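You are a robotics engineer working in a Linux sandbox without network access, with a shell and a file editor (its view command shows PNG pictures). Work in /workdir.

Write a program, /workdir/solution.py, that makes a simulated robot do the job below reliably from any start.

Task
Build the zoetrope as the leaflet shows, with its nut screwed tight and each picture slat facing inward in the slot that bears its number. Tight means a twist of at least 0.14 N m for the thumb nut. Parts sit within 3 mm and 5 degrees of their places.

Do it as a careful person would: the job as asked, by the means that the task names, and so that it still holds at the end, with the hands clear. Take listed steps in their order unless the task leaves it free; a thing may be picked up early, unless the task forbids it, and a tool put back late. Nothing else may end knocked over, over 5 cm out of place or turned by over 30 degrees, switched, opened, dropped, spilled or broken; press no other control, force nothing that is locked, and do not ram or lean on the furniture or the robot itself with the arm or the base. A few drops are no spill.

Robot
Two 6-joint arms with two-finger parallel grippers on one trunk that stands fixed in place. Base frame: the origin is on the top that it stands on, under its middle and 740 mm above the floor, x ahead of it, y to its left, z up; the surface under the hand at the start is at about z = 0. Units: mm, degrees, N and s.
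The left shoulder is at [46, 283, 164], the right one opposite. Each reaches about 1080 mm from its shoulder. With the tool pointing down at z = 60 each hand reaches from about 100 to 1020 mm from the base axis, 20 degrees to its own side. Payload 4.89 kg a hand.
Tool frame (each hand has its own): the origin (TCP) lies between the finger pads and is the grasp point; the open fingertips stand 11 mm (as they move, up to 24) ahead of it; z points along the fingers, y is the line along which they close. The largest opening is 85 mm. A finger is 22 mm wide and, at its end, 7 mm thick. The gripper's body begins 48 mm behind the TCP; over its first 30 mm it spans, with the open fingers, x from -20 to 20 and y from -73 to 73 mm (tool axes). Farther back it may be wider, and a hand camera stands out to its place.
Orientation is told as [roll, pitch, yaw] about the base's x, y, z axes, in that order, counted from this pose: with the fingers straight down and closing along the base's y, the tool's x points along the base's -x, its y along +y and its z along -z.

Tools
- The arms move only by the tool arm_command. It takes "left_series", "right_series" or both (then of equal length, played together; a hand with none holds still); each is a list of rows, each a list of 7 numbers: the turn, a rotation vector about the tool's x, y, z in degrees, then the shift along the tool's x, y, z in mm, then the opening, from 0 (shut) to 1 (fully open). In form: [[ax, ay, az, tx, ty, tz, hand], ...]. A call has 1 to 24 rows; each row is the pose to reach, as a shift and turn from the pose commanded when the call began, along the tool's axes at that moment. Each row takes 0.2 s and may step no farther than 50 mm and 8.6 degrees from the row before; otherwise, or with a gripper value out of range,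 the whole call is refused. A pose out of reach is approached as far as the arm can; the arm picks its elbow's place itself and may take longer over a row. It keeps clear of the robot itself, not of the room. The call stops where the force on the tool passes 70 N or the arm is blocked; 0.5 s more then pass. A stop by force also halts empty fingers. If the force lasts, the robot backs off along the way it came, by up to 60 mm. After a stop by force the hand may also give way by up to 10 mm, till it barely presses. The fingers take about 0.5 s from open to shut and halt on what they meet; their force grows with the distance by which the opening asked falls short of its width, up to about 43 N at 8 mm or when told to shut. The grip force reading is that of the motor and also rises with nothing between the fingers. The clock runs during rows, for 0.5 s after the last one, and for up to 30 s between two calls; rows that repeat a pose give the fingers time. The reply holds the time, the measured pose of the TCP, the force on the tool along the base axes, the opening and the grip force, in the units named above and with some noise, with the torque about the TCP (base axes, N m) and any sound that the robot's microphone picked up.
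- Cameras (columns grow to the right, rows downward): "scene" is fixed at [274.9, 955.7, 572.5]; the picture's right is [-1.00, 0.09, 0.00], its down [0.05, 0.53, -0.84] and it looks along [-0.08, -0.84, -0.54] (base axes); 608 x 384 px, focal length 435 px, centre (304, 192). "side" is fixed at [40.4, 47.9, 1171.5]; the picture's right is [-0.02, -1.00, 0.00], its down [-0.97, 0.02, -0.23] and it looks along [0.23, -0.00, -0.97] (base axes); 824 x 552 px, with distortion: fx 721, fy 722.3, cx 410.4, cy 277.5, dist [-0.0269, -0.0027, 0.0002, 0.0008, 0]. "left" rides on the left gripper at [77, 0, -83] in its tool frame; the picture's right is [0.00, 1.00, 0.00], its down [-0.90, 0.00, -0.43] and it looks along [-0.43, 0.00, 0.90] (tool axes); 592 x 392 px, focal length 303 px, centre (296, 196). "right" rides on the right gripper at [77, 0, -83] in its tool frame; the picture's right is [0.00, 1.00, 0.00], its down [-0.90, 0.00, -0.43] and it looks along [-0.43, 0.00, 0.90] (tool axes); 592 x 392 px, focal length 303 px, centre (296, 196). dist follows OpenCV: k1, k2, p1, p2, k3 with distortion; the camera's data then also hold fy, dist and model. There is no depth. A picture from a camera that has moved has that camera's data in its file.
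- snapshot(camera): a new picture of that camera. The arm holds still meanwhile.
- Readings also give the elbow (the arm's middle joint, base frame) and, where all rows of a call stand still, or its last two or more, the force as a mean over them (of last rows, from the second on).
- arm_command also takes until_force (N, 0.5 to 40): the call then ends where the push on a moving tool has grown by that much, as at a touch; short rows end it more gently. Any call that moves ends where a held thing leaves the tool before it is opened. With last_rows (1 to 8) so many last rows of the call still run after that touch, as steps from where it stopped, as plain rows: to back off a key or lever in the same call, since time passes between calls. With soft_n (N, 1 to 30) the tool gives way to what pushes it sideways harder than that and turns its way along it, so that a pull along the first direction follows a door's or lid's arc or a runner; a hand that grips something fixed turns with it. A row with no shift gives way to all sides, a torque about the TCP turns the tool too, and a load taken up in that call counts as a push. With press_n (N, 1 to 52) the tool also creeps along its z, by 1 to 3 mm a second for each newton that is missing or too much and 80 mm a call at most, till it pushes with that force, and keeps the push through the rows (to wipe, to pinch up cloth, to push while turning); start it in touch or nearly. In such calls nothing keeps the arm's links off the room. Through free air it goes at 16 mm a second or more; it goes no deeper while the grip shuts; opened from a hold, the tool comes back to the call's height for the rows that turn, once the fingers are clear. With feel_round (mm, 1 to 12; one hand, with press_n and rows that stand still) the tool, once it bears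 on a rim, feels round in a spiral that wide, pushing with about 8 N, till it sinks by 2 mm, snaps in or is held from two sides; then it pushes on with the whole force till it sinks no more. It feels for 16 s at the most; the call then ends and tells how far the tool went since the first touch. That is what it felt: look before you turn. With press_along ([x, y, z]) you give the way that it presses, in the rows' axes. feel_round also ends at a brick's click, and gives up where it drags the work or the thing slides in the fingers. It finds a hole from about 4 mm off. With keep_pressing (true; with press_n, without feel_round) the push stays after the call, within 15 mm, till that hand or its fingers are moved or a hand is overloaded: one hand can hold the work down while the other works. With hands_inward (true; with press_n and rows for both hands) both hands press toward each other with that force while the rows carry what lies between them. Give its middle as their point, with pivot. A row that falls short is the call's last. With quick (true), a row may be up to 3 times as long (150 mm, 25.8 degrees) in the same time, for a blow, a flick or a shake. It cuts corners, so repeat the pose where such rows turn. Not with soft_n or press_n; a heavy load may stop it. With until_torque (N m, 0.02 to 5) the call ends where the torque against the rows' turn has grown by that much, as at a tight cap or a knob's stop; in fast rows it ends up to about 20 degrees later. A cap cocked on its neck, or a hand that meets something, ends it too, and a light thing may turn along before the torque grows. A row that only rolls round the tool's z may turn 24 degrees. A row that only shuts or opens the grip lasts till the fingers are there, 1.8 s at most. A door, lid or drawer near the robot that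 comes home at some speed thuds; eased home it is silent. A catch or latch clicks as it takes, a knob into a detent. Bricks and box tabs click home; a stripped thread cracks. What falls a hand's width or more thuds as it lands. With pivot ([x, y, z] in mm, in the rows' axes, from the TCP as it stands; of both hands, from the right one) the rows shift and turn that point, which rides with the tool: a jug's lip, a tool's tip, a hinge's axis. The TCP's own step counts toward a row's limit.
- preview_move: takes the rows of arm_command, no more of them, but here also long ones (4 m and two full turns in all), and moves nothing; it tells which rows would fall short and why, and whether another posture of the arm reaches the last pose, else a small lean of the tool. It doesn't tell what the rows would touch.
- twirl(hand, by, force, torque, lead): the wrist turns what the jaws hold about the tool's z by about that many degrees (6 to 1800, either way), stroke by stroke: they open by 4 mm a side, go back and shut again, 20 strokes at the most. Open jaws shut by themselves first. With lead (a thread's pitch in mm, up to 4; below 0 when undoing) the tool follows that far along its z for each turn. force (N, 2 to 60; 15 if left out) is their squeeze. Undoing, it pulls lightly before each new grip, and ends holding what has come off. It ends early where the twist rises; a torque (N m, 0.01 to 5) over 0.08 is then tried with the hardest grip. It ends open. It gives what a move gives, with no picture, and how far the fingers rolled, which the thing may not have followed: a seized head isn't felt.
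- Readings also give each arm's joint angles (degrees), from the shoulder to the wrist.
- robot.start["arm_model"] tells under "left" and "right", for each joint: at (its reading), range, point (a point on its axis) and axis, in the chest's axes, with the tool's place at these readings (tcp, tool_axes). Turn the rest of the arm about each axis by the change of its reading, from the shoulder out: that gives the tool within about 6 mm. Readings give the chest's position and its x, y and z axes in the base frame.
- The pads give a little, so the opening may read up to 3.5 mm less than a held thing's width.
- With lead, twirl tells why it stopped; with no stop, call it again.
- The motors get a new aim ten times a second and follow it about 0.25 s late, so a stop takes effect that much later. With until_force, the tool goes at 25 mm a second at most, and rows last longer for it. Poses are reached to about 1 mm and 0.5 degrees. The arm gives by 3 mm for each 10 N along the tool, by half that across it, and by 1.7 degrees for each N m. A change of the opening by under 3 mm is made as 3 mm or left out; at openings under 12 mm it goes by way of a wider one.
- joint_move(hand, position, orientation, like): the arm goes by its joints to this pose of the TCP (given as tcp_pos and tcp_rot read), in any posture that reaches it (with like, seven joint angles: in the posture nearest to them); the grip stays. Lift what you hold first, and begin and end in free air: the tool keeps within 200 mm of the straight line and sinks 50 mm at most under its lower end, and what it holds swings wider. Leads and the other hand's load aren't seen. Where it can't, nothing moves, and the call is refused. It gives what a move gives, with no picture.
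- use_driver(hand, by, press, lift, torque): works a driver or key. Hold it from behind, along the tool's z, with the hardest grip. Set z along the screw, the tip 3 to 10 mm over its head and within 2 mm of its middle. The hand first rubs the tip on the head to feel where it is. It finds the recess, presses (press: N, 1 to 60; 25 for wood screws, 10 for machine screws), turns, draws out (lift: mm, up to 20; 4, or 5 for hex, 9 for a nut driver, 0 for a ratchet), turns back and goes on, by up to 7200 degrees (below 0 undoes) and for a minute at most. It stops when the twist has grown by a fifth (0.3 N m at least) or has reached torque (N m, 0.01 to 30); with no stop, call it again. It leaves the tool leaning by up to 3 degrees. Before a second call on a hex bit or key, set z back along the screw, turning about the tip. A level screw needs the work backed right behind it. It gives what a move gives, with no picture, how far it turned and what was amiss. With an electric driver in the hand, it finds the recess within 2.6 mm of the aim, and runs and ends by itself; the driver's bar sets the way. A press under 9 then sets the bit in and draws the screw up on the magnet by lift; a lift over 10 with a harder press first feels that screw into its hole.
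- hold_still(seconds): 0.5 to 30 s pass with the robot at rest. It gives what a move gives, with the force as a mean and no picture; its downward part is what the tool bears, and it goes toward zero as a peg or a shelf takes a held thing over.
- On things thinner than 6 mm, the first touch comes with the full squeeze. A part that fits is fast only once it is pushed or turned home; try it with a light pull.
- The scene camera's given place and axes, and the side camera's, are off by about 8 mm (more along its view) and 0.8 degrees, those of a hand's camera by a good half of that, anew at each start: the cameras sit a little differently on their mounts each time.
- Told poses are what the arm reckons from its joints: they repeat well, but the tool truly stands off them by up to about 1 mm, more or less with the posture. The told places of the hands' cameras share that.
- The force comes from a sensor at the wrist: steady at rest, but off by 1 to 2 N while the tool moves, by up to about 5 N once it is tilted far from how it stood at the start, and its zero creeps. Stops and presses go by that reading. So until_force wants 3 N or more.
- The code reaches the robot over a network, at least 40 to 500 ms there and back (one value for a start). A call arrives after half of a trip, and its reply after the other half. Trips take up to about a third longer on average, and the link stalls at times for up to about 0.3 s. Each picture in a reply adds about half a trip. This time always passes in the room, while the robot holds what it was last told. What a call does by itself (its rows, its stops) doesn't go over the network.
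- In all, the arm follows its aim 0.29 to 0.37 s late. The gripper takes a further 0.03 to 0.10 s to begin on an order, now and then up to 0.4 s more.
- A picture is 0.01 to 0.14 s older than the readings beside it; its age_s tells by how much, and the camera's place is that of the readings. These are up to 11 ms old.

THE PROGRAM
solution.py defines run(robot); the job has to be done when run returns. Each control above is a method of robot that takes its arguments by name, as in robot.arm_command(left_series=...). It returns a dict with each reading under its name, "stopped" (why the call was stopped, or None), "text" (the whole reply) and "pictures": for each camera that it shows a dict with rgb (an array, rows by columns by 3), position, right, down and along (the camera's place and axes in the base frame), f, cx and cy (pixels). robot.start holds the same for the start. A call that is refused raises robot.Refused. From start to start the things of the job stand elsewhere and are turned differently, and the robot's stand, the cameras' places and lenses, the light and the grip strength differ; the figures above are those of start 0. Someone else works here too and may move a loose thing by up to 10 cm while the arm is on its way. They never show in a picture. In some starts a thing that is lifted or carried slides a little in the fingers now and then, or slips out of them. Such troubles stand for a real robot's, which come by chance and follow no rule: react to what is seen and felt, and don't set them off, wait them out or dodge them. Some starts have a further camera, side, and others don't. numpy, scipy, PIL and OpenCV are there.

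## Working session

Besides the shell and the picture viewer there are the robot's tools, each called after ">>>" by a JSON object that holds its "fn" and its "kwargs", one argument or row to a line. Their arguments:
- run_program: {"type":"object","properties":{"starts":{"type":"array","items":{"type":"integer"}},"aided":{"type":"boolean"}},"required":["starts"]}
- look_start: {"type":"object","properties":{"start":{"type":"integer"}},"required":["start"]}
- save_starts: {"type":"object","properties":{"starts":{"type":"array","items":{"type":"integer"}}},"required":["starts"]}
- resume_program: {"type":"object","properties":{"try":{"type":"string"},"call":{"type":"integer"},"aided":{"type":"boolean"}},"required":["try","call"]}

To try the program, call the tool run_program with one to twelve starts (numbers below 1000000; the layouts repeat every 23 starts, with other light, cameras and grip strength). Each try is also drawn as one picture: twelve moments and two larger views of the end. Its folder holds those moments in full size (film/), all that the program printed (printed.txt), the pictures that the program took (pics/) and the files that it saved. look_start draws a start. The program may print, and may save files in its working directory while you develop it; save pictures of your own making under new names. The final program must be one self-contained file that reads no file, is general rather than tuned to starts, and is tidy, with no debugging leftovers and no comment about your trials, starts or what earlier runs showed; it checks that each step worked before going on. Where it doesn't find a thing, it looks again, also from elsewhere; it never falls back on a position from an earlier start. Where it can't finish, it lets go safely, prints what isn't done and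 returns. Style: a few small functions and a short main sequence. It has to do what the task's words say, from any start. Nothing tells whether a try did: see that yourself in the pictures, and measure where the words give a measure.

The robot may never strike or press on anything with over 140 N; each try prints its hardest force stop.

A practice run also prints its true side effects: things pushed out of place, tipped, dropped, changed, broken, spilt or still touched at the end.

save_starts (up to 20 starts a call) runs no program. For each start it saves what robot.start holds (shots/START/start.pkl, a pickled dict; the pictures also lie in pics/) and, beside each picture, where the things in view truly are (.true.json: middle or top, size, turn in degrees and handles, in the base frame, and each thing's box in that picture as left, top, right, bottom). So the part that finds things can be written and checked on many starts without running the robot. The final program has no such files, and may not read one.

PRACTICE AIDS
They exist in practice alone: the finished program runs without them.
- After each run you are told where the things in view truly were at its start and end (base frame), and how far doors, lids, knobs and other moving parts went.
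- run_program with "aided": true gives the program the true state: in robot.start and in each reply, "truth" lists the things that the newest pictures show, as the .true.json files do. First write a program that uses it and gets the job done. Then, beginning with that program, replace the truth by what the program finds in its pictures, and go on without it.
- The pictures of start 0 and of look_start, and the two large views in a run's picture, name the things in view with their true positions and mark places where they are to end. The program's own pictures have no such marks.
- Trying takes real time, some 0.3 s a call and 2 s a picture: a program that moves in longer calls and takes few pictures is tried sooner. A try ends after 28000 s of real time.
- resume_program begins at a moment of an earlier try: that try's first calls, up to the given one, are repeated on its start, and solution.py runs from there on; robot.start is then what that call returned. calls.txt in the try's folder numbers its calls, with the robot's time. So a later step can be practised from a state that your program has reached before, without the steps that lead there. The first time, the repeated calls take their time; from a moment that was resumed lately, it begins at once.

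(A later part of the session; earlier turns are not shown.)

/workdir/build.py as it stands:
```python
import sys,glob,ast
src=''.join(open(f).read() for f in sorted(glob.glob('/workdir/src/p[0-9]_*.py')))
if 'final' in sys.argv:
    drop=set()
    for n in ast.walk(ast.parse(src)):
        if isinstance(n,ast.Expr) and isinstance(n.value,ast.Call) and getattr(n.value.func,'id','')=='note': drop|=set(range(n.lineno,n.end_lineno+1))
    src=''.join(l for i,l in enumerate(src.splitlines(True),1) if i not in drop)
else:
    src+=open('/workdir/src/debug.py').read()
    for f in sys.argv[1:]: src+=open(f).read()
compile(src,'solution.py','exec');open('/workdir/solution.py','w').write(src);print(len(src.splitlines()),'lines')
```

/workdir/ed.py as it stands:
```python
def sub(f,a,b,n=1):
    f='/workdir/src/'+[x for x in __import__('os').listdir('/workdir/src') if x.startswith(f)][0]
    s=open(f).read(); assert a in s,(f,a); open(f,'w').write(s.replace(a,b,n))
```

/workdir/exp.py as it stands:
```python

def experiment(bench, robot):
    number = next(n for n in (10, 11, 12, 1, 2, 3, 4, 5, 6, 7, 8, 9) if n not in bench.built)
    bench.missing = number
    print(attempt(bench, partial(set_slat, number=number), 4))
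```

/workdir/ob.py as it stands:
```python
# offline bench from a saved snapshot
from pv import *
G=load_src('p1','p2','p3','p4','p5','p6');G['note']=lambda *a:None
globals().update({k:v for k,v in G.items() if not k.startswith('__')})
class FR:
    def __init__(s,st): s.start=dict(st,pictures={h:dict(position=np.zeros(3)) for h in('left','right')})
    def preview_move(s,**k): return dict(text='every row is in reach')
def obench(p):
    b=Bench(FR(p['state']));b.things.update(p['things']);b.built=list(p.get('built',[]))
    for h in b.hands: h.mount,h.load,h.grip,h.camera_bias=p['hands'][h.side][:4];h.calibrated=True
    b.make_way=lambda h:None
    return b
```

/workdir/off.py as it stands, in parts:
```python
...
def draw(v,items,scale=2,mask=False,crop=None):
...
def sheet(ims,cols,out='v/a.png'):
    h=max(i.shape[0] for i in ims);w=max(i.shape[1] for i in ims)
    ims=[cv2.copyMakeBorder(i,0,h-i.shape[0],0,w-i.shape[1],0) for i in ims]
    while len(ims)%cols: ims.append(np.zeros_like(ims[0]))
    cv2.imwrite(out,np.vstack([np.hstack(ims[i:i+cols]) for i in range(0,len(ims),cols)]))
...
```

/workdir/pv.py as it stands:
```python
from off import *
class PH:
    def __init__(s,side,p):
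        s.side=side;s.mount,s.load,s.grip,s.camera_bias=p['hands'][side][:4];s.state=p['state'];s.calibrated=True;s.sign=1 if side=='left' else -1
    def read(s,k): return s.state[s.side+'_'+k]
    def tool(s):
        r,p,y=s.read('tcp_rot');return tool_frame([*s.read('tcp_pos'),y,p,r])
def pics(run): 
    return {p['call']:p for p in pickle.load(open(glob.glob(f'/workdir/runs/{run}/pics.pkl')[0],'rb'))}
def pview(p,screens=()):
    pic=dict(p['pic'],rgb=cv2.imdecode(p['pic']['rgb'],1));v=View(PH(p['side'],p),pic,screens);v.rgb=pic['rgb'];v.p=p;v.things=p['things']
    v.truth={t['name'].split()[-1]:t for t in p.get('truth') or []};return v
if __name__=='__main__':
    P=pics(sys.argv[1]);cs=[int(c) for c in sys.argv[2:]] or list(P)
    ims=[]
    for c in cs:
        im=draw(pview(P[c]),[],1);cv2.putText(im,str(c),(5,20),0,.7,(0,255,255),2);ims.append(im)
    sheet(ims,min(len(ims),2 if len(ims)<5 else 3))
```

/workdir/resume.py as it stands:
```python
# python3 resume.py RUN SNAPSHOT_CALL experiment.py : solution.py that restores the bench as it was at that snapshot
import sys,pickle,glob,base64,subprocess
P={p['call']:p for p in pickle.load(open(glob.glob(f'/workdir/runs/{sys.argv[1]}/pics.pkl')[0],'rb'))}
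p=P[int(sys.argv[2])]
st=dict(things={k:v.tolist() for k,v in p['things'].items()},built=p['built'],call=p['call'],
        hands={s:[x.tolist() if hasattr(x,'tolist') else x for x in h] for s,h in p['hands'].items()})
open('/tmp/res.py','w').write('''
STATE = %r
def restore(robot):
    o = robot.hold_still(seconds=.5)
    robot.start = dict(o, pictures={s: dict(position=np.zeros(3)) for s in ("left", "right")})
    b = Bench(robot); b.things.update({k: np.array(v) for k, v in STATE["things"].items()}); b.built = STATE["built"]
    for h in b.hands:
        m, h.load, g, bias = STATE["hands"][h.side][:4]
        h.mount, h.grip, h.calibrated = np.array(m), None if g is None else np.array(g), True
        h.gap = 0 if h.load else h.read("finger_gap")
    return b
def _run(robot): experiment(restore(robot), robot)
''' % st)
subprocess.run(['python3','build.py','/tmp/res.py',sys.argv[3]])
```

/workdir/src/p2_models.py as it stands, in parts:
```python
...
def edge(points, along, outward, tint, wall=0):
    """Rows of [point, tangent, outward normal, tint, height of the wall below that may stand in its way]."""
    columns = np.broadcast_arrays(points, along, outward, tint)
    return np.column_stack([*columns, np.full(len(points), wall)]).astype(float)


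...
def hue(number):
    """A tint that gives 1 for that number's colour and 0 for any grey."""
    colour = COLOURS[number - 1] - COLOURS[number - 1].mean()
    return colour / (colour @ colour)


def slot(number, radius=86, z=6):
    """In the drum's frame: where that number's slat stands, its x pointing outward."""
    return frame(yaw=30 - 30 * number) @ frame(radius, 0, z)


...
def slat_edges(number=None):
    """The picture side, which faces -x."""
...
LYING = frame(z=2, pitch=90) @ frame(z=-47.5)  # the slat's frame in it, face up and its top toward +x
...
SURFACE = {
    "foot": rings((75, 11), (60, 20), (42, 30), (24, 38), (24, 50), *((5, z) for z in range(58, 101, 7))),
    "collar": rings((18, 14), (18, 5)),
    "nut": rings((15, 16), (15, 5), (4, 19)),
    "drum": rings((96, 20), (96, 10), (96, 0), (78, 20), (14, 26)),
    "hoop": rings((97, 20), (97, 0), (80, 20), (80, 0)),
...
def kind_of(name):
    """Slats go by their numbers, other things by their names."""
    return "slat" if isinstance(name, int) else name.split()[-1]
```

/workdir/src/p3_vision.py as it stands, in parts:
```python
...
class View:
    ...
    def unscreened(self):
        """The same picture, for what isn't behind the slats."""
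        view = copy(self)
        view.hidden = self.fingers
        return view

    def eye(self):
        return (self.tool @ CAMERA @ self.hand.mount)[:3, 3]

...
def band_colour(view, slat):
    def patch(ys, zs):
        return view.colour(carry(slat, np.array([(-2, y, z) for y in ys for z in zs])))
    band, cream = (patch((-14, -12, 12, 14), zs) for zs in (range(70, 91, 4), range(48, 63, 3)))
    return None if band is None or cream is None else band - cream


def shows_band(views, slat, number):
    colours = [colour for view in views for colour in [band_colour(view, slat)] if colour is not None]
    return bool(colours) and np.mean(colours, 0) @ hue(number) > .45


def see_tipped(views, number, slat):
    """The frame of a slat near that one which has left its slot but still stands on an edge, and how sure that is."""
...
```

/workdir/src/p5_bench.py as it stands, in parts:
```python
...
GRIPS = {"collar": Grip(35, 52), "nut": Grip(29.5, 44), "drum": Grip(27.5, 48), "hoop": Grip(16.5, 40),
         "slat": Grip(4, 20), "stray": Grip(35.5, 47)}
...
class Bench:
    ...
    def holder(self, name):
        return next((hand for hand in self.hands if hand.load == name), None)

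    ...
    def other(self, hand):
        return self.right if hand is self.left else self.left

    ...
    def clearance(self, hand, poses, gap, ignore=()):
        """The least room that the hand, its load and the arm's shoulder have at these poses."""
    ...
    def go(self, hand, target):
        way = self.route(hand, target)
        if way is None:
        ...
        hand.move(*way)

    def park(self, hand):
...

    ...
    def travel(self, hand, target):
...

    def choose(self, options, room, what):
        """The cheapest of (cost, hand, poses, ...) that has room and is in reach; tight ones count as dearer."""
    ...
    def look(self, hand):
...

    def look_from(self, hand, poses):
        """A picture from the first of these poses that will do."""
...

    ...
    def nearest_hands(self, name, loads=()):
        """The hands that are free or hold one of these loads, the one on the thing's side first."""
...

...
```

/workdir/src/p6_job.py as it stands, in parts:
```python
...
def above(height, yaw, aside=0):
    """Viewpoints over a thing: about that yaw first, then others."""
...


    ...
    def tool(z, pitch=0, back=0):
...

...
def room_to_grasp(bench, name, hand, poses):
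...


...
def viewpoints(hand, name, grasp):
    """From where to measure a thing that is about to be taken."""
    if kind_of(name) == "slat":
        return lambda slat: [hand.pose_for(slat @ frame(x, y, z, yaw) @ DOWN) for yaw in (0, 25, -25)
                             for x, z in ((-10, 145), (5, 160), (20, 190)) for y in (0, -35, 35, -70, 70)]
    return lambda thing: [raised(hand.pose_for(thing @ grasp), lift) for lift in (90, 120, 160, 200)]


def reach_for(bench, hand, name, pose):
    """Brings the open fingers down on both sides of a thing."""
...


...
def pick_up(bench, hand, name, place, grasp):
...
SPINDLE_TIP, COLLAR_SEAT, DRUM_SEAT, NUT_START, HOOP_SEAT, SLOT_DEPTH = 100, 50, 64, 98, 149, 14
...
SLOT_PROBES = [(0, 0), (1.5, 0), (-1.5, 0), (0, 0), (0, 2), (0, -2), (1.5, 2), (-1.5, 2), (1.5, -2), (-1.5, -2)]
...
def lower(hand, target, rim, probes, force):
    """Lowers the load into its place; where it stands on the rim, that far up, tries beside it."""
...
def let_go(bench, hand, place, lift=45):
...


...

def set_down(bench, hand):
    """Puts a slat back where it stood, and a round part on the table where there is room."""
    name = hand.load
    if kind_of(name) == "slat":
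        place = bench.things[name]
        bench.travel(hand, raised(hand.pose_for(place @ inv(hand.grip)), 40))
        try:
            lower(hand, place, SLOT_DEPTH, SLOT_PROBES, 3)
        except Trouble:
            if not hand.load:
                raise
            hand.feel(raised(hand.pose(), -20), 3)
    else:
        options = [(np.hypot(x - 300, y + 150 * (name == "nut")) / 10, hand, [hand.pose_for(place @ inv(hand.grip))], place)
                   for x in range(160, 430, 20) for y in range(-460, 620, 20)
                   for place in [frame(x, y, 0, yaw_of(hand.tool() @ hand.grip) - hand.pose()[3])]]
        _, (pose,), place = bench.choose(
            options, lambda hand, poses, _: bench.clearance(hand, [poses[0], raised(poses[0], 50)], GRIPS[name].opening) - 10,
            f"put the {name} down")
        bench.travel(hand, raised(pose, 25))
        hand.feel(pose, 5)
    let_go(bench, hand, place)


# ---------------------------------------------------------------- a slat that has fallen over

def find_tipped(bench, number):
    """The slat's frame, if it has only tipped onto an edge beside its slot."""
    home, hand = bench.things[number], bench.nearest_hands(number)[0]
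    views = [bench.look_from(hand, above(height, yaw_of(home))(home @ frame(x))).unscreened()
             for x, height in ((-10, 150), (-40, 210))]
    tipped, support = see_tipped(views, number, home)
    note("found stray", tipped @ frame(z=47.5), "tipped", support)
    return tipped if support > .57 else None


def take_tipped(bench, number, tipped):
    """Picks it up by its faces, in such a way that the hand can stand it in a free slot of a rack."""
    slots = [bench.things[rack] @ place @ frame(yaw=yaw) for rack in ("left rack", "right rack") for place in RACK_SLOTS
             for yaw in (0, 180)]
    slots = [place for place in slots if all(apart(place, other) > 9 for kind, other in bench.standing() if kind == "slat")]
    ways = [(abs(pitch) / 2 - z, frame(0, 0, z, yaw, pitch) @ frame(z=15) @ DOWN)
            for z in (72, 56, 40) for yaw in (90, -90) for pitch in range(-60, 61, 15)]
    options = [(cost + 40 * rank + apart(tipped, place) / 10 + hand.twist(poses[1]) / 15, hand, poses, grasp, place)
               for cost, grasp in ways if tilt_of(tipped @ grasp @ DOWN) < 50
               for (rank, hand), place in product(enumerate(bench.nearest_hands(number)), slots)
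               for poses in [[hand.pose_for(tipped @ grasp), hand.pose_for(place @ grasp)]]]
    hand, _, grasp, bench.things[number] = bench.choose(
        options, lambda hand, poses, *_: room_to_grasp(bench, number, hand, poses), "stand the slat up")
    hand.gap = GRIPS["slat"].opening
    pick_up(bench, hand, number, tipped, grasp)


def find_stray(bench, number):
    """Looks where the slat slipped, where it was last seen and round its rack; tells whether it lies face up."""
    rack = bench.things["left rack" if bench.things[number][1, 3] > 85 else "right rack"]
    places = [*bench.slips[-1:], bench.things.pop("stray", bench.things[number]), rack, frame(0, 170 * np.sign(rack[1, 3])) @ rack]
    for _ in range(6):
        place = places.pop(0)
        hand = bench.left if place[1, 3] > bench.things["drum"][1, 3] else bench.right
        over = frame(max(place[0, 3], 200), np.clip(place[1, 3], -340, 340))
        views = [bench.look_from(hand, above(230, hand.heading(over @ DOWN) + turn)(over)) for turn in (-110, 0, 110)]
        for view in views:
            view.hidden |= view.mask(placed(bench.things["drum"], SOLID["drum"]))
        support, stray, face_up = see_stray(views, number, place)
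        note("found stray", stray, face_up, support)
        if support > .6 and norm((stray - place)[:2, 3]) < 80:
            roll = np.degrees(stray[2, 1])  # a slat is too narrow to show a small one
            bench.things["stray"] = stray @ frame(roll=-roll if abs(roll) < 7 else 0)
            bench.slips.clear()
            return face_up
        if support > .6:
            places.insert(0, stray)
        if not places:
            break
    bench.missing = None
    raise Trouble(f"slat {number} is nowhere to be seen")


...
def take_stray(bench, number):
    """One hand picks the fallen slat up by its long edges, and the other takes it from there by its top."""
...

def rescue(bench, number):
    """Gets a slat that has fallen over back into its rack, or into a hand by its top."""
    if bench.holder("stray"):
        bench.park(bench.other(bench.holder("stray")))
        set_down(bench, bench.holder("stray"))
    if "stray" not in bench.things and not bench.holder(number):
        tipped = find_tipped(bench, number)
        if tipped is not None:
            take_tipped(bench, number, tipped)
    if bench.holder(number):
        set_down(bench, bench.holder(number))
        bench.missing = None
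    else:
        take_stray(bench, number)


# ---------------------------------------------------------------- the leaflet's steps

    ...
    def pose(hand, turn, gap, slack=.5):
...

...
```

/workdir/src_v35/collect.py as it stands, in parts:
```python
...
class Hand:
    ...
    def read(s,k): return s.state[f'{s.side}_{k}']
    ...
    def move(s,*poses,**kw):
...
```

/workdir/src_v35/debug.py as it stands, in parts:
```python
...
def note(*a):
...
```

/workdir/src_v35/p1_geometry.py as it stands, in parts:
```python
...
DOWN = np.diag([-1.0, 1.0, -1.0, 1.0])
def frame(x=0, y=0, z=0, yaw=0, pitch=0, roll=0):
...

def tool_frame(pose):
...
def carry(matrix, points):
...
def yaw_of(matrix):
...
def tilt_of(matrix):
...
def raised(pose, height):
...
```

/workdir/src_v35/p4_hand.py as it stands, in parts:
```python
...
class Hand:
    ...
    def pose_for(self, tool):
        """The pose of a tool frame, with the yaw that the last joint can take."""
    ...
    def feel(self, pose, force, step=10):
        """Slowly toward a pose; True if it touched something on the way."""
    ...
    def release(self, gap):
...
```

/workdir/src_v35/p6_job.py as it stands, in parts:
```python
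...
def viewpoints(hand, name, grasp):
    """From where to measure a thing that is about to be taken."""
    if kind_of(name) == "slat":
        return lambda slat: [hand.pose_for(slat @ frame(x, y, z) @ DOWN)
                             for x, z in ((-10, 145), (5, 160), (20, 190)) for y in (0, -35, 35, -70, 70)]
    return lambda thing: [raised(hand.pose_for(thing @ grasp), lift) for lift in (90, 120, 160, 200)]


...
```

```bash
cd /workdir; grep -v "reply" runs/038_start115/log.txt | head -44 | cut -c1-200
```

```text
465 #2 chose get a view left [350.2 280.0 150.0 0.02 0.00 0.00] cost 0 room 35.5
468 #5 chose get a view left [320.2 280.0 210.0 0.02 0.00 0.00] cost 0 room 50.6
470 #7 found stray <[357.2 338.0 26.3 -7.04 -0.39 -106.4]> tipped 0.82 TRUE [[[356.0 336.0 30.0] 90.0 105]]
478 #9 preview right hand would fall short: row 2, 3, 4, 6, 7 (row 2: joint 3 at its end (1 is at the shoulder); short by 131.0 mm and 19.0 degrees; no clear posture reaches the last pose from here)
478 #9 unreachable right [[361.4 372.1 29.7 -97.4 -46.4 0.56] [360.0 292.7 84.5 90.0 60.0 -0.00]]
478 #10 preview right hand would fall short: row 2, 3, 4, 7 (row 2: joint 3 at its end (1 is at the shoulder); short by 131.0 mm and 19.0 degrees; no clear posture reaches the last pose from here)
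478 #10 unreachable right [[361.4 372.1 29.7 -97.4 -46.4 0.56] [265.0 292.7 84.5 90.0 60.0 -0.00]]
478 #11 preview right hand would fall short: row 2, 3, 4, 7 (row 2: the arm would meet the other arm; short by 164.0 mm and 22.0 degrees; no clear posture reaches the last pose from here)
478 #11 unreachable right [[361.4 372.1 29.7 82.6 46.4 -0.56] [360.0 292.7 84.5 -90.0 -60.0 -0.00]]
478 #12 preview right hand would fall short: row 2, 3, 4, 7 (row 2: the arm would meet the other arm; short by 164.0 mm and 22.0 degrees; no clear posture reaches the last pose from here)
478 #12 unreachable right [[361.4 372.1 29.7 82.6 46.4 -0.56] [265.0 292.7 84.5 -90.0 -60.0 -0.00]]
478 #13 preview right hand would fall short: row 2, 3, 4, 6, 7 (row 2: joint 3 at its end (1 is at the shoulder); short by 118.0 mm and 18.0 degrees; no clear posture reaches the last pose from here)
478 #13 unreachable right [[359.5 356.9 34.3 -97.4 -46.4 0.56] [360.0 292.7 68.5 90.0 60.0 -0.00]]
478 #14 preview right hand would fall short: row 2, 3, 4, 7 (row 2: joint 3 at its end (1 is at the shoulder); short by 118.0 mm and 18.0 degrees; no clear posture reaches the last pose from here)
478 #14 unreachable right [[359.5 356.9 34.3 -97.4 -46.4 0.56] [265.0 292.7 68.5 90.0 60.0 -0.00]]
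478 #15 preview right hand would fall short: row 2, 3, 4, 7 (row 2: the arm would meet the other arm; short by 151.0 mm and 20.0 degrees; no clear posture reaches the last pose from here)
478 #15 unreachable right [[359.5 356.9 34.3 82.6 46.4 -0.56] [360.0 292.7 68.5 -90.0 -60.0 -0.00]]
478 #16 preview right hand would fall short: row 2, 3, 4, 7 (row 2: the arm would meet the other arm; short by 151.0 mm and 20.0 degrees; no clear posture reaches the last pose from here)
478 #16 unreachable right [[359.5 356.9 34.3 82.6 46.4 -0.56] [265.0 292.7 68.5 -90.0 -60.0 -0.00]]
478 #17 preview right hand would fall short: row 2, 3, 4, 6, 7 (row 2: joint 3 at its end (1 is at the shoulder); short by 106.0 mm and 16.0 degrees; no clear posture reaches the last pose from here)
478 #17 unreachable right [[357.6 341.6 38.8 -97.4 -46.4 0.56] [360.0 292.7 52.5 90.0 60.0 -0.00]]
478 #18 preview right hand would fall short: row 2, 3, 4, 7 (row 2: joint 3 at its end (1 is at the shoulder); short by 106.0 mm and 16.0 degrees; no clear posture reaches the last pose from here)
478 #18 unreachable right [[357.6 341.6 38.8 -97.4 -46.4 0.56] [265.0 292.7 52.5 90.0 60.0 -0.00]]
478 #19 preview right hand would fall short: row 2, 3, 4, 7 (row 2: the arm would meet the other arm; short by 137.0 mm and 19.0 degrees; no clear posture reaches the last pose from here)
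478 #19 unreachable right [[357.6 341.6 38.8 82.6 46.4 -0.56] [360.0 292.7 52.5 -90.0 -60.0 -0.00]]
478 #20 preview right hand would fall short: row 2, 3, 4, 6, 7 (row 2: the arm would meet the other arm; short by 137.0 mm and 19.0 degrees; no clear posture reaches the last pose from here)
478 #20 unreachable right [[357.6 341.6 38.8 82.6 46.4 -0.56] [265.0 292.7 52.5 -90.0 -60.0 -0.00]]
478 #22 TROUBLE there is no way to stand the slat up [0 0]
478 #23 chose get a view left [350.2 280.0 150.0 0.02 0.00 0.00] cost 0 room 35.5
483 #26 chose get a view left [320.2 280.0 210.0 0.02 0.00 0.00] cost 0 room 50.6
485 #28 found stray <[355.0 336.5 31.1 -7.94 -0.80 -107.6]> tipped 0.82 TRUE [[[356.0 336.0 30.0] 90.0 105]]
494 #30 preview right hand would fall short: row 2, 3, 4, 6, 7 (row 2: joint 3 at its end (1 is at the shoulder); short by 134.0 mm and 21.0 degrees; no clear posture reaches the last pose from here)
494 #30 unreachable right [[359.8 370.6 33.8 -98.8 -47.6 1.19] [360.0 292.7 84.5 90.0 60.0 -0.00]]
494 #31 preview right hand would fall short: row 2, 3, 4, 7 (row 2: joint 3 at its end (1 is at the shoulder); short by 134.0 mm and 21.0 degrees; no clear posture reaches the last pose from here)
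494 #31 unreachable right [[359.8 370.6 33.8 -98.8 -47.6 1.19] [265.0 292.7 84.5 90.0 60.0 -0.00]]
494 #32 preview right hand would fall short: row 2, 3, 4, 5, 7 (row 2: joint 3 at its end (1 is at the shoulder); short by 164.0 mm and 22.0 degrees; no clear posture reaches the last pose from here)
494 #32 unreachable right [[359.8 370.6 33.8 81.2 47.6 -1.19] [360.0 292.7 84.5 -90.0 -60.0 -0.00]]
494 #33 preview right hand would fall short: row 2, 3, 4, 5, 7 (row 2: joint 3 at its end (1 is at the shoulder); short by 164.0 mm and 22.0 degrees; no clear posture reaches the last pose from here)
494 #33 unreachable right [[359.8 370.6 33.8 81.2 47.6 -1.19] [265.0 292.7 84.5 -90.0 -60.0 -0.00]]
494 #34 preview right hand would fall short: row 2, 3, 4, 6, 7 (row 2: joint 3 at its end (1 is at the shoulder); short by 122.0 mm and 19.0 degrees; no clear posture reaches the last pose from here)
494 #34 unreachable right [[357.6 355.5 38.7 -98.8 -47.6 1.19] [360.0 292.7 68.5 90.0 60.0 -0.00]]
494 #35 preview right hand would fall short: row 2, 3, 4, 7 (row 2: joint 3 at its end (1 is at the shoulder); short by 122.0 mm and 19.0 degrees; no clear posture reaches the last pose from here)
494 #35 unreachable right [[357.6 355.5 38.7 -98.8 -47.6 1.19] [265.0 292.7 68.5 90.0 60.0 -0.00]]
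494 #36 preview right hand would fall short: row 2, 3, 4, 7 (row 2: the arm is stretched; short by 152.0 mm and 21.0 degrees; no clear posture reaches the last pose from here)
```

```bash
cd /workdir; export OMP_NUM_THREADS=1; python3 - <<'E'
s=open('src/p6_job.py').read()
a=s.index('def find_tipped(');b=s.index("def take_tipped(")
s=s[:a]+'''def find_tipped(bench, number):
    """The slat's frame, if it has only tipped onto an edge beside its slot."""
    home, hand = bench.things[number], bench.nearest_hands(number)[0]
    views = [bench.look_from(hand, above(height, yaw_of(home))(home @ frame(x))).unscreened()
             for x, height in ((-10, 150), (-40, 210))]
    tipped, support = see_tipped(views, number, home)
    note("found stray", tipped @ frame(z=47.5), "tipped", support)
    return tipped if support > .57 else None


def lay_flat(bench, number, tipped):
    """Eases a slat that stands on a long edge over, with the open fingers astride that edge."""
    hand = bench.nearest_hands(number)[0]
    astride = frame(*carry(tipped, np.array([0, 0, 47.5])), yaw_of(tipped)) @ frame(z=30)
    options = [(pitch - way / 5, hand, [hand.pose_for(astride @ frame(x, 0, 0, yaw, side * pitch) @ DOWN) for x in (0, way)])
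               for way, yaw, pitch, side in product((30, -30), (90, -90), (0, 20), (1, -1))]
    _, (start, end) = bench.choose(options, partial(room_to_grasp, bench, number), "lay the slat flat")
    hand.gap = GRIPS["slat"].opening
    reach_for(bench, hand, number, start)
    hand.feel(end, 4)
    hand.move(raised(hand.pose(), 55))


'''+s[b:]
s=s.replace('''        if tipped is not None:
            take_tipped(bench, number, tipped)
''','''        if tipped is not None:
            (take_tipped if tilt_of(tipped) < 65 else lay_flat)(bench, number, tipped)
''')
open('src/p6_job.py','w').write(s)
E
python3 resume.py 035_start115 227 exp.py
```

```text
1531 lines
```

>>> {"fn": "resume_program", "kwargs": {
  "try": "035_start115",
  "call": 227,
  "aided": true
}}

```text
start 115: the program ran to its end; ended at 622 s after 100 calls; force stops 0; side effects: zt slat12 is still touched; picture: runs/039_start115/film.png
truly, at the start (base frame, mm): zoetrope foot middle [294.0, 30.0, 50.0], turned -105.0 degrees; steel collar middle [145.0, 112.0, 7.0], turned -75.0 degrees; slotted drum middle [313.0, 429.0, 13.0], turned -96.0 degrees; picture slat middle [265.0, -96.0, 53.0], turned -90.0 degrees; picture slat middle [170.0, 216.0, 53.0], turned -90.0 degrees; picture slat middle [360.0, 216.0, 53.0], turned -90.0 degrees; picture slat middle [170.0, -96.0, 53.0], turned -90.0 degrees; picture slat middle [265.0, 216.0, 53.0], turned -90.0 degrees; picture slat middle [360.0, -96.0, 53.0], turned -90.0 degrees; picture slat middle [170.0, 280.0, 53.0], turned -90.0 degrees; picture slat middle [265.0, -160.0, 53.0], turned -90.0 degrees; picture slat middle [360.0, -160.0, 53.0], turned -90.0 degrees; picture slat middle [265.0, 280.0, 53.0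], turned -90.0 degrees; picture slat middle [170.0, -160.0, 53.0], turned -90.0 degrees; picture slat middle [360.0, 280.0, 53.0], turned -90.0 degrees; red hoop middle [286.0, -341.0, 10.0], turned -62.0 degrees
truly, at the end (base frame, mm): zoetrope foot middle [294.0, 29.0, 50.0], turned -105.0 degrees; slotted drum middle [294.0, 29.0, 77.0], turned -105.0 degrees; picture slat middle [265.0, -96.0, 53.0], turned -90.0 degrees; picture slat middle [170.0, 216.0, 53.0], turned -90.0 degrees; picture slat middle [360.0, 216.0, 53.0], turned -90.0 degrees; picture slat middle [170.0, -96.0, 53.0], turned -90.0 degrees; picture slat middle [265.0, 216.0, 53.0], turned -90.0 degrees; picture slat middle [360.0, -96.0, 53.0], turned -90.0 degrees; picture slat middle [170.0, 280.0, 53.0], turned -90.0 degrees; picture slat middle [265.0, -160.0, 53.0], turned -90.0 degrees; picture slat middle [360.0, -160.0, 53.0], turned -90.0 degrees; picture slat middle [315.0, 109.0, 117.0], turned -15.0 degrees; picture slat middle [355.0, 91.0, 118.0], turned -45.0 degrees; picture slat middle [340.0, 211.0, 214.0], turned 150.0 degrees; red hoop middle [286.0, -341.0, 10.0], turned -62.0 degrees; thumb nut middle [294.0, 29.0, 100.0], turned 16.0 degrees
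there is no clear way for the left hand
```

```bash
cd /workdir; grep -v "reply\| stray -\?[0-9]* [TF]\|get a view\| pic " runs/039_start115/log.txt | head -34 | cut -c1-170; python3 resume.py 035_start121 206 exp.py
```

```text
470 #7 found stray <[356.4 337.5 27.8 -7.45 -0.56 -106.6]> tipped 0.78 TRUE [[[356.0 336.0 30.0] 90.0 105]]
470 #8 chose lay the slat flat left [356.4 337.5 57.8 82.5 0.00 0.00] cost -6.00 room 19.8
482 #11 feel left [0.10 0.15 0.64 -0.25 -0.40 0.00] [-0.30 0.30 0.40] None
484 #12 feel left [0.85 -0.56 -0.06 -0.25 0.10 0.20] [-0.30 -0.60 -0.10] None
499 #23 found stray <[374.3 334.5 11.0 83.8 14.0 -0.51]> True 1.05 TRUE [[[374.0 334.0 14.0] -6.00 104]]
499 #24 chose take the stray left [374.3 334.3 32.7 -96.2 1.00 0.01] cost 21.9 room 21.1
514 #28 feel left [-0.28 0.14 -0.01 -0.15 0.20 -0.01] [-0.10 0.10 0.90] None
515 #29 before closing [373.9 334.2 34.8 -96.3 1.20 0.10] [-0.20 0.40 0.60]
516 #30 closed stray 36.0 17.3 [0.10 0.00 0.70]
516 #31 truth-in-hand stray [-1.03 0.12 -1.06] tilt 104 13.8 at [373.9 334.2 34.8] gap 36.0
517 #33 truth-in-hand stray [-0.80 0.36 -0.85] tilt 104 13.8 at [373.6 334.0 90.0] gap 36.0
517 #34 chose hand the slat over left [353.3 222.9 204.6 45.0 52.5 -0.00] cost 65 room 19.5
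524 #37 chose take the slat right [319.2 188.8 216.1 135.3 0.36 -52.1] cost 5.10 room 12.0
531 #40 truth-in-hand stray [-0.68 0.06 -0.99] tilt 53 37.9 at [353.6 223.7 204.8] gap 36.0
537 #43 chose hand the slat over left [343.8 223.7 178.8 -105.0 -37.5 0.00] cost 45.8 room 8.38
545 #46 chose take the slat right [334.5 188.0 192.2 -15.1 0.24 37.5] cost 4.37 room 12.0
548 #48 truth-in-hand stray [-0.80 0.40 -0.53] tilt 143 52.4 at [344.1 223.9 178.7] gap 36.0
548 #49 truth-in-hand stray [-0.80 0.40 -0.53] tilt 143 52.4 at [344.1 223.9 178.7] gap 36.0
548 #50 truth-in-hand stray [-0.80 0.40 -0.53] tilt 143 52.4 at [344.1 223.9 178.7] gap 36.0
548 #50 TROUBLE slat 12 doesn't show in the fingers [0 0]
551 #51 feel left [-0.50 -0.10 0.40 0.00 0.00 -0.10] [-1.90 1.30 -1.40] None
554 #53 preview left hand would fall short: row 2, 3 (row 2: the arm would meet the other arm; short by 26.0 mm and 6.0 degrees; no clear posture reaches the last pose fr
554 #53 unreachable left [[166.0 -240.0 23.0 0.08 15.0 0.00]]
554 #54 chose put the stray down left [306.0 -340.0 23.0 0.08 15.0 0.00] cost 45.8 room 8.08
562 #57 truth-in-hand stray [-0.79 -0.10 -0.58] tilt 100 9.20 at [312.7 -241.5 237.2] gap 36.0
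562 #58 truth-in-hand stray [-0.79 -0.10 -0.58] tilt 100 9.20 at [312.7 -241.5 237.2] gap 36.0
562 #58 TROUBLE the left arm fell short of its aim [0 0]
562 #59 preview left hand would fall short: row 1, 2 (row 1: the arm would meet the other arm; short by 26.0 mm and 3.0 degrees; no clear posture reaches the last pose fr
562 #59 unreachable left [[166.0 -240.0 23.0 -0.03 15.0 0.00]]
562 #60 preview left hand would fall short: row 1, 2 (row 1: the arm would meet the other arm; short by 151.0 mm and 20.0 degrees; another posture of the arm reaches the 
562 #60 unreachable left [[306.0 -340.0 23.0 -0.03 15.0 0.00]]
562 #61 preview left hand would fall short: row 1, 2 (row 1: the arm would meet the other arm; short by 153.0 mm and 20.0 degrees; another posture of the arm reaches the 
562 #61 unreachable left [[286.0 -340.0 23.0 -0.03 15.0 0.00]]
562 #62 preview left hand would fall short: row 1, 2 (row 1: the arm would meet the other arm; short by 271.0 mm and 20.0 degrees; no clear posture reaches the last pose 
1531 lines
```

>>> {"fn": "resume_program", "kwargs": {
  "try": "035_start121",
  "call": 206,
  "aided": true
}}

```text
start 121: the program ran to its end; ended at 552 s after 60 calls; force stops 0; side effects: none; picture: runs/040_start121/film.png
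truly, at the start (base frame, mm): zoetrope foot middle [296.0, 66.0, 50.0], turned -72.0 degrees; steel collar middle [128.0, 89.0, 7.0], turned -79.0 degrees; slotted drum middle [276.0, 429.0, 13.0], turned -94.0 degrees; picture slat middle [265.0, -96.0, 53.0], turned -90.0 degrees; picture slat middle [170.0, 216.0, 53.0], turned -90.0 degrees; picture slat middle [360.0, 216.0, 53.0], turned -90.0 degrees; picture slat middle [170.0, -96.0, 53.0], turned -90.0 degrees; picture slat middle [265.0, 216.0, 53.0], turned -90.0 degrees; picture slat middle [360.0, -96.0, 53.0], turned -90.0 degrees; picture slat middle [170.0, 280.0, 53.0], turned -90.0 degrees; picture slat middle [265.0, -160.0, 53.0], turned -90.0 degrees; picture slat middle [360.0, -160.0, 53.0], turned -90.0 degrees; picture slat middle [265.0, 280.0, 53.0], turned -90.0 degrees; picture slat middle [170.0, -160.0, 53.0], turned -90.0 degrees; picture slat middle [360.0, 280.0, 53.0], turned -90.0 degrees; red hoop middle [317.0, -342.0, 10.0], turned -125.0 degrees
truly, at the end (base frame, mm): zoetrope foot middle [245.0, 22.0, 50.0], turned -74.0 degrees; steel collar middle [245.0, 22.0, 57.0], turned -79.0 degrees; slotted drum middle [245.0, 22.0, 77.0], turned -90.0 degrees; picture slat middle [265.0, -96.0, 53.0], turned -90.0 degrees; picture slat middle [170.0, 216.0, 53.0], turned -90.0 degrees; picture slat middle [360.0, 216.0, 53.0], turned -90.0 degrees; picture slat middle [170.0, -96.0, 53.0], turned -90.0 degrees; picture slat middle [267.0, 216.0, 53.0], turned -90.0 degrees; picture slat middle [360.0, -96.0, 53.0], turned -90.0 degrees; picture slat middle [170.0, 280.0, 53.0], turned -90.0 degrees; picture slat middle [265.0, -160.0, 53.0], turned -90.0 degrees; picture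 slat middle [360.0, -160.0, 53.0], turned -90.0 degrees; picture slat middle [263.0, 255.0, 52.0], turned -89.0 degrees; picture slat middle [170.0, -160.0, 53.0], turned -90.0 degrees; picture slat middle [360.0, 280.0, 53.0], turned -90.0 degrees; red hoop middle [317.0, -342.0, 10.0], turned -125.0 degrees
the fingers missed the slat
```

```bash
cd /workdir; grep -v "reply\| stray -\?[0-9]* [TF]\|get a view\| pic " runs/040_start121/log.txt | head -34 | cut -c1-170
```

```text
435 #7 found stray <[264.1 255.2 50.7 -1.39 -0.38 41.4]> tipped 0.75 TRUE [[[263.0 256.0 51.0] -89.0 43]]
435 #8 chose stand the slat up left [263.3 229.1 80.3 -91.1 41.4 0.51] cost -43.0 room 4.66
450 #11 feel left [-0.19 0.03 0.22 0.25 -0.10 -0.11] [2.10 -0.90 0.00] None
450 #11 before closing [263.1 229.1 80.5 -90.8 41.3 0.40] [2.10 -0.90 0.00]
456 #12 closed 10 11.2 30.2 [10.5 -1.10 0.50]
458 #15 TROUBLE the fingers missed the slat [0 0]
460 #16 feel left [-2.60 0.20 -0.30 0.50 0.10 0.60] [1.90 -0.50 -0.70] None
466 #22 found stray <[264.8 254.9 49.6 -1.66 0.32 42.0]> tipped 0.78 TRUE [[[264.0 256.0 52.0] -90.0 43]]
466 #23 chose stand the slat up left [264.2 228.5 78.9 -92.0 42.0 -0.44] cost -45.9 room 5.60
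481 #26 feel left [0.22 -0.49 0.18 -0.05 -0.13 0.14] [1.80 -0.80 -0.80] None
481 #26 before closing [264.4 228.0 79.1 -92.0 41.9 -0.30] [1.80 -0.80 -0.80]
487 #27 closed 10 11.2 30.7 [4.50 -0.60 1.20]
489 #30 TROUBLE the fingers missed the slat [0 0]
491 #31 feel left [0.20 -0.60 0.00 0.00 0.00 0.00] [1.90 -2.20 -0.20] None
498 #37 found stray <[264.3 254.8 50.3 -1.34 0.35 42.6]> tipped 0.77 TRUE [[[264.0 256.0 52.0] -90.0 43]]
498 #38 chose stand the slat up left [263.9 228.1 79.4 -91.7 42.6 -0.47] cost -45.4 room 5.48
513 #41 feel left [0.21 -0.02 -0.63 0.36 0.32 0.37] [1.30 -1.00 0.10] None
513 #41 before closing [264.1 228.1 78.8 -91.3 42.9 -0.10] [1.30 -1.00 0.10]
519 #42 closed 10 11.2 30.3 [6.30 -0.60 0.60]
521 #45 TROUBLE the fingers missed the slat [0 0]
524 #46 feel left [-1.60 0.00 -0.50 0.00 0.00 0.00] [1.60 -0.30 -0.80] None
530 #52 found stray <[264.0 254.9 51.5 -1.49 -0.22 42.0]> tipped 0.75 TRUE [[[264.0 255.0 52.0] -90.0 43]]
530 #53 chose stand the slat up left [263.2 228.5 80.9 -91.3 42.0 0.29] cost -42.8 room 4.61
544 #56 feel left [0.38 0.30 -0.25 0.40 -0.13 0.01] [1.60 -0.90 0.40] None
544 #56 before closing [263.6 228.8 80.6 -90.9 41.9 0.30] [1.60 -0.90 0.40]
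550 #57 closed 10 11.2 30.3 [8.00 -1.10 0.90]
552 #60 TROUBLE the fingers missed the slat [0 0]
552 #60 END cpu 27.7
```

```bash
cd /workdir; export OMP_NUM_THREADS=1; cat > dbg.py <<'E'
from ob import *
P=pics('039_start115');ims=[]
for c in (40,48):
    v=pview(P[c]);b=obench(P[c]);g=b.left;slat=g.tool()@g.grip@LYING
    print(band_colour(v,slat), None if band_colour(v,slat) is None else band_colour(v,slat)@hue(12), hue(12))
    ims.append(draw(v,[(slat_edges(12),slat)],1.3,True))
sheet(ims,2)
E
python3 dbg.py
```

```text
[-0.27 -0.49 -0.5 ] 0.44626650759839726 [ 1.95 -0.34 -1.61]
[-0.73 -0.63 -0.59] -0.2610094993152657 [ 1.95 -0.34 -1.61]
```

View /workdir/v/a.png

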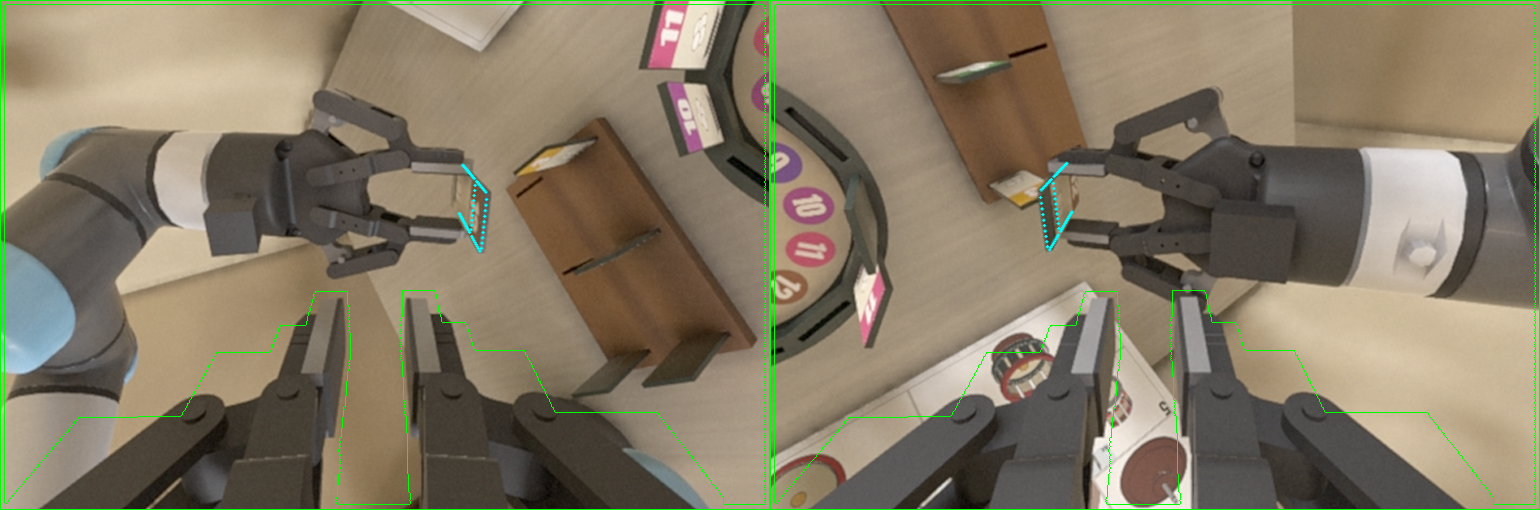

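```bash
cd /workdir; export OMP_NUM_THREADS=1; python3 - <<'E'
from ed import sub
sub('p3','''def shows_band(views, slat, number):
    colours = [colour for view in views for colour in [band_colour(view, slat)] if colour is not None]
    return bool(colours) and np.mean(colours, 0) @ hue(number) > .45
''','''def band_hue(views, slat, number):
    """How much of that number's hue shows where the slat's band should be."""
    colours = [colour for view in views for colour in [band_colour(view, slat)] if colour is not None]
    return np.mean(colours, 0) @ hue(number) if colours else 0
''')
sub('p3','if shows_band(views, end @ LYING, number):','if band_hue(views, end @ LYING, number) > .45:')
sub('p6','''    bench.go(taker, taker.pose_for(slat @ frame(-60 if face_up else -90, 0, 125) @ grasp))
    return (slat, grasp) if shows_band([bench.look(taker).unscreened()], slat, number) else None
''','''    bench.go(taker, taker.pose_for(slat @ frame(0 if face_up else -90, 0, 125) @ grasp))
    return (slat, grasp) if face_up or band_hue([bench.look(taker).unscreened()], slat, number) > .25 else None
''')
sub('p6','''if it sees this end to be the top.''','''if this end is the top.''')
sub('p6','''    hand, _, grasp, bench.things[number] = bench.choose(
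        options, lambda hand, poses, *_: room_to_grasp(bench, number, hand, poses), "stand the slat up")
''','''    hand, _, grasp, bench.things[number] = bench.choose(options, lambda hand, poses, *_: min(
        room_to_grasp(bench, number, hand, poses), bench.clearance(hand, poses[:1], 0)), "stand the slat up")
''')
sub('p6','''        options = [(np.hypot(x - 300, y + 150 * (name == "nut")) / 10, hand, [hand.pose_for(place @ inv(hand.grip))], place)
                   for x in range(160, 430, 20) for y in range(-460, 620, 20)
''','''        wanted = -150 if name == "nut" else 200 * hand.sign
        options = [(np.hypot(x - 300, y - wanted) / 10, hand, [hand.pose_for(place @ inv(hand.grip))], place)
                   for x in range(160, 430, 20) for y in range(-460, 620, 20)
''')
E
python3 resume.py 035_start121 206 exp.py
```

```text
1533 lines
```

>>> {"fn": "resume_program", "kwargs": {
  "try": "035_start121",
  "call": 206,
  "aided": true
}}

```text
start 121: the program ran to its end; ended at 500 s after 61 calls; force stops 0; side effects: none; picture: runs/041_start121/film.png
truly, at the start (base frame, mm): zoetrope foot middle [296.0, 66.0, 50.0], turned -72.0 degrees; steel collar middle [128.0, 89.0, 7.0], turned -79.0 degrees; slotted drum middle [276.0, 429.0, 13.0], turned -94.0 degrees; picture slat middle [265.0, -96.0, 53.0], turned -90.0 degrees; picture slat middle [170.0, 216.0, 53.0], turned -90.0 degrees; picture slat middle [360.0, 216.0, 53.0], turned -90.0 degrees; picture slat middle [170.0, -96.0, 53.0], turned -90.0 degrees; picture slat middle [265.0, 216.0, 53.0], turned -90.0 degrees; picture slat middle [360.0, -96.0, 53.0], turned -90.0 degrees; picture slat middle [170.0, 280.0, 53.0], turned -90.0 degrees; picture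 slat middle [265.0, -160.0, 53.0], turned -90.0 degrees; picture slat middle [360.0, -160.0, 53.0], turned -90.0 degrees; picture slat middle [265.0, 280.0, 53.0], turned -90.0 degrees; picture slat middle [170.0, -160.0, 53.0], turned -90.0 degrees; picture slat middle [360.0, 280.0, 53.0], turned -90.0 degrees; red hoop middle [317.0, -342.0, 10.0], turned -125.0 degrees
truly, at the end (base frame, mm): zoetrope foot middle [245.0, 22.0, 50.0], turned -74.0 degrees; slotted drum middle [245.0, 22.0, 77.0], turned -90.0 degrees; picture slat middle [265.0, -96.0, 53.0], turned -90.0 degrees; picture slat middle [170.0, 216.0, 53.0], turned -90.0 degrees; picture slat middle [360.0, 216.0, 53.0], turned -90.0 degrees; picture slat middle [170.0, -96.0, 53.0], turned -90.0 degrees; picture slat middle [267.0, 216.0, 53.0], turned -90.0 degrees; picture slat middle [360.0, -96.0, 53.0], turned -90.0 degrees; picture slat middle [170.0, 280.0, 53.0], turned -90.0 degrees; picture slat middle [265.0, -160.0, 53.0], turned -90.0 degrees; picture slat middle [360.0, -160.0, 53.0], turned -90.0 degrees; picture slat middle [263.0, 256.0, 51.0], turned -89.0 degrees; picture slat middle [170.0, -160.0, 53.0], turned -90.0 degrees; picture slat middle [360.0, 280.0, 53.0], turned -90.0 degrees; red hoop middle [317.0, -342.0, 10.0], turned -125.0 degrees; thumb nut middle [245.0, 22.0, 100.0], turned -141.0 degrees
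there is no way to stand the slat up
```

```bash
cd /workdir; grep -v "reply\| stray -\?[0-9]* [TF]\|get a view\| pic " runs/041_start121/log.txt | head -34 | cut -c1-170
```

```text
435 #7 found stray <[264.5 255.0 49.9 -1.30 -0.28 41.7]> tipped 0.76 TRUE [[[263.0 256.0 51.0] -89.0 43]]
447 #9 preview right hand would fall short: row 4 (row 4: the arm would meet the robot's body; short by 4.0 mm and 5.0 degrees; no clear posture reaches the last pose fro
447 #9 unreachable right [[264.6 260.9 59.3 88.7 3.31 -0.28] [265.4 290.7 55.6 90.2 45.0 -0.00]]
447 #10 preview right hand would fall short: row 4 (row 4: the arm would meet the robot's body; short by 13.0 mm and 19.0 degrees; no clear posture reaches the last pose 
447 #10 unreachable right [[264.7 264.7 58.6 88.6 18.3 -0.29] [265.4 293.1 52.5 90.2 60.0 -0.00]]
447 #11 preview right hand would fall short: row 4 (row 4: the arm would meet the robot's body; short by 4.0 mm and 5.0 degrees; no clear posture reaches the last pose fr
447 #11 unreachable right [[264.6 260.9 59.3 -91.3 -3.31 0.28] [265.4 290.7 55.6 -89.8 -45.0 0.00]]
447 #12 preview right hand would fall short: row 4 (row 4: the arm would meet the robot's body; short by 13.0 mm and 20.0 degrees; no clear posture reaches the last pose 
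447 #12 unreachable right [[264.7 264.7 58.6 -91.4 -18.3 0.29] [265.4 293.1 52.5 -89.8 -60.0 0.00]]
447 #13 preview right hand would fall short: row 4 (row 4: the arm is stretched; short by 16.0 mm and 18.0 degrees; no clear posture reaches the last pose from here)
447 #13 unreachable right [[264.4 254.1 70.5 88.6 18.3 -0.29] [265.4 293.1 68.5 90.2 60.0 -0.00]]
447 #14 preview right hand would fall short: row 4 (row 4: the arm is stretched; short by 17.0 mm and 19.0 degrees; no clear posture reaches the last pose from here)
447 #14 unreachable right [[264.4 254.1 70.5 -91.4 -18.3 0.29] [265.4 293.1 68.5 -89.8 -60.0 0.00]]
447 #16 TROUBLE there is no way to stand the slat up [0 0]
453 #22 found stray <[264.5 255.1 49.7 -1.15 -0.24 42.2]> tipped 0.77 TRUE [[[263.0 256.0 51.0] -89.0 43]]
464 #24 preview right hand would fall short: row 4 (row 4: the arm is stretched; short by 12.0 mm and 20.0 degrees; no clear posture reaches the last pose from here)
464 #24 unreachable right [[264.7 264.7 58.4 88.8 17.8 -0.25] [265.4 293.1 52.5 90.2 60.0 -0.00]]
464 #25 preview right hand would fall short: row 4 (row 4: the arm would meet the robot's body; short by 3.0 mm and 4.0 degrees; no clear posture reaches the last pose fr
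464 #25 unreachable right [[264.6 260.9 59.1 88.8 2.79 -0.24] [265.4 290.7 55.6 90.2 45.0 -0.00]]
464 #26 preview right hand would fall short: row 4 (row 4: the arm would meet the robot's body; short by 3.0 mm and 5.0 degrees; no clear posture reaches the last pose fr
464 #26 unreachable right [[264.6 260.9 59.1 -91.2 -2.79 0.24] [265.4 290.7 55.6 -89.8 -45.0 0.00]]
464 #27 preview right hand would fall short: row 4 (row 4: the arm would meet the robot's body; short by 12.0 mm and 20.0 degrees; no clear posture reaches the last pose 
464 #27 unreachable right [[264.7 264.7 58.4 -91.2 -17.8 0.25] [265.4 293.1 52.5 -89.8 -60.0 0.00]]
464 #28 preview right hand would fall short: row 4 (row 4: the arm is stretched; short by 16.0 mm and 19.0 degrees; no clear posture reaches the last pose from here)
464 #28 unreachable right [[264.4 254.0 70.2 88.8 17.8 -0.25] [265.4 293.1 68.5 90.2 60.0 -0.00]]
464 #29 preview right hand would fall short: row 4 (row 4: the arm is stretched; short by 16.0 mm and 19.0 degrees; no clear posture reaches the last pose from here)
464 #29 unreachable right [[264.4 254.0 70.2 -91.2 -17.8 0.25] [265.4 293.1 68.5 -89.8 -60.0 0.00]]
464 #31 TROUBLE there is no way to stand the slat up [0 0]
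470 #37 found stray <[265.3 254.8 48.7 -1.47 -0.17 41.8]> tipped 0.76 TRUE [[[263.0 256.0 51.0] -89.0 43]]
482 #39 preview right hand would fall short: row 4 (row 4: the arm would meet the robot's body; short by 3.0 mm and 4.0 degrees; no clear posture reaches the last pose fr
482 #39 unreachable right [[265.4 260.6 58.1 88.5 3.20 -0.17] [265.4 290.7 55.6 90.2 45.0 -0.00]]
482 #40 preview right hand would fall short: row 4 (row 4: the arm would meet the robot's body; short by 13.0 mm and 19.0 degrees; no clear posture reaches the last pose 
482 #40 unreachable right [[265.5 264.5 57.4 88.5 18.2 -0.17] [265.4 293.1 52.5 90.2 60.0 -0.00]]
482 #41 preview right hand would fall short: row 4 (row 4: the arm would meet the robot's body; short by 4.0 mm and 5.0 degrees; no clear posture reaches the last pose fr
```

```bash
cd /workdir; export OMP_NUM_THREADS=1; python3 - <<'E'
from ed import sub
sub('p6','''        return lambda slat: [hand.pose_for(slat @ frame(x, y, z, yaw) @ DOWN) for yaw in (0, 25, -25)
                             for x, z''','''        return lambda slat: [hand.pose_for(slat @ frame(x, y, z) @ DOWN)
                             for x, z''')
s=open('src/p6_job.py').read()
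a=s.index('def lay_flat(');b=s.index("def find_stray(")
s=s[:a]+'''def lift_tipped(bench, number, tipped):
    """Picks it up by its faces, clear of a neighbour that it leans on."""
    hand = bench.nearest_hands(number)[0]
    options = [(abs(z - 48) + abs(pitch), hand, [hand.pose_for(point @ frame(yaw=turn, pitch=pitch) @ frame(z=15) @ DOWN)])
               for z in range(24, 73, 8) for point in [frame(*carry(tipped, np.array([0, 0, z])), yaw_of(tipped))]
               for turn in (90, -90) for pitch in (0, 15, -15)]
    _, (pose,) = bench.choose(options, lambda hand, poses: min(
        room_to_grasp(bench, number, hand, poses), bench.clearance(hand, poses, 0)), "lift the slat")
    hand.gap = GRIPS["slat"].opening
    pick_up(bench, hand, number, tipped, inv(tipped) @ tool_frame(pose))


def lay_flat(bench, hand):
    """Leans the lifted slat on the table, so that it sinks flat as the fingers leave it."""
    slat = hand.tool() @ hand.grip
    lie = frame(yaw=-yaw_of(slat)) @ slat
    lie = frame(pitch=25) @ lie
    points = carry(lie, SURFACE["slat"])
    bench.things["stray"] = lower_to_table(bench, hand, frame(*-points.mean(0)[:2], -points[:, 2].min()) @ lie)
    hand.release(60)
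    hand.move(raised(hand.pose(), 55))


'''+s[b:]
a=s.index('def set_down(');b=s.index("# ---------------------------------------------------------------- a slat that has fallen")
s=s[:a]+'''def lower_to_table(bench, hand, lie=np.eye(4)):
    """Brings the load down, lying so, where the table has room; returns its frame there."""
    wanted = -150 if hand.load == "nut" else 200 * hand.sign
    yaw = yaw_of(hand.tool() @ hand.grip) - hand.pose()[3]
    options = [(np.hypot(x - 300, y - wanted) / 10, hand, [hand.pose_for(place @ inv(hand.grip))], place)
               for x in range(160, 430, 20) for y in range(-460, 620, 20) for place in [frame(x, y, 0, yaw) @ lie]]
    _, (pose,), place = bench.choose(options, lambda hand, poses, _: bench.clearance(
        hand, [poses[0], raised(poses[0], 50)], max(GRIPS[kind_of(hand.load)].opening, 47)) - 10, "put it down")
    bench.travel(hand, raised(pose, 25))
    hand.feel(pose, 5)
    return place


def lower_to_rack(bench, hand):
    """Brings a slat back into its slot, or at least down onto the rack; returns its frame there."""
    place = bench.things[hand.load]
    bench.travel(hand, raised(hand.pose_for(place @ inv(hand.grip)), 40))
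    try:
        lower(hand, place, SLOT_DEPTH, SLOT_PROBES, 3)
    except Trouble:
        if not hand.load:
            raise
        hand.feel(raised(hand.pose(), -20), 3)
    return place


def set_down(bench, hand):
    let_go(bench, hand, (lower_to_rack if kind_of(hand.load) == "slat" else lower_to_table)(bench, hand))


'''+s[b:]
a=s.index('def rescue(');b=s.index("# ---------------------------------------------------------------- the leaflet's steps")
s=s[:a]+'''def rescue(bench, number):
    """Gets a slat that has fallen over into a hand again, by its top."""
    if bench.holder("stray"):
        bench.park(bench.other(bench.holder("stray")))
        set_down(bench, bench.holder("stray"))
    if "stray" not in bench.things and not bench.holder(number):
        tipped = find_tipped(bench, number)
        if tipped is not None:
            lift_tipped(bench, number, tipped)
    if bench.holder(number):
        lay_flat(bench, bench.holder(number))
    take_stray(bench, number)


'''+s[b:]
s=s.replace('''    lie = frame(yaw=-yaw_of(slat)) @ slat
    lie = frame(pitch=25) @ lie
''','''    lie = frame(pitch=25) @ frame(yaw=-yaw_of(slat)) @ slat
''')
open('src/p6_job.py','w').write(s)
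E
python3 resume.py 035_start121 206 exp.py
```

```text
1528 lines
```

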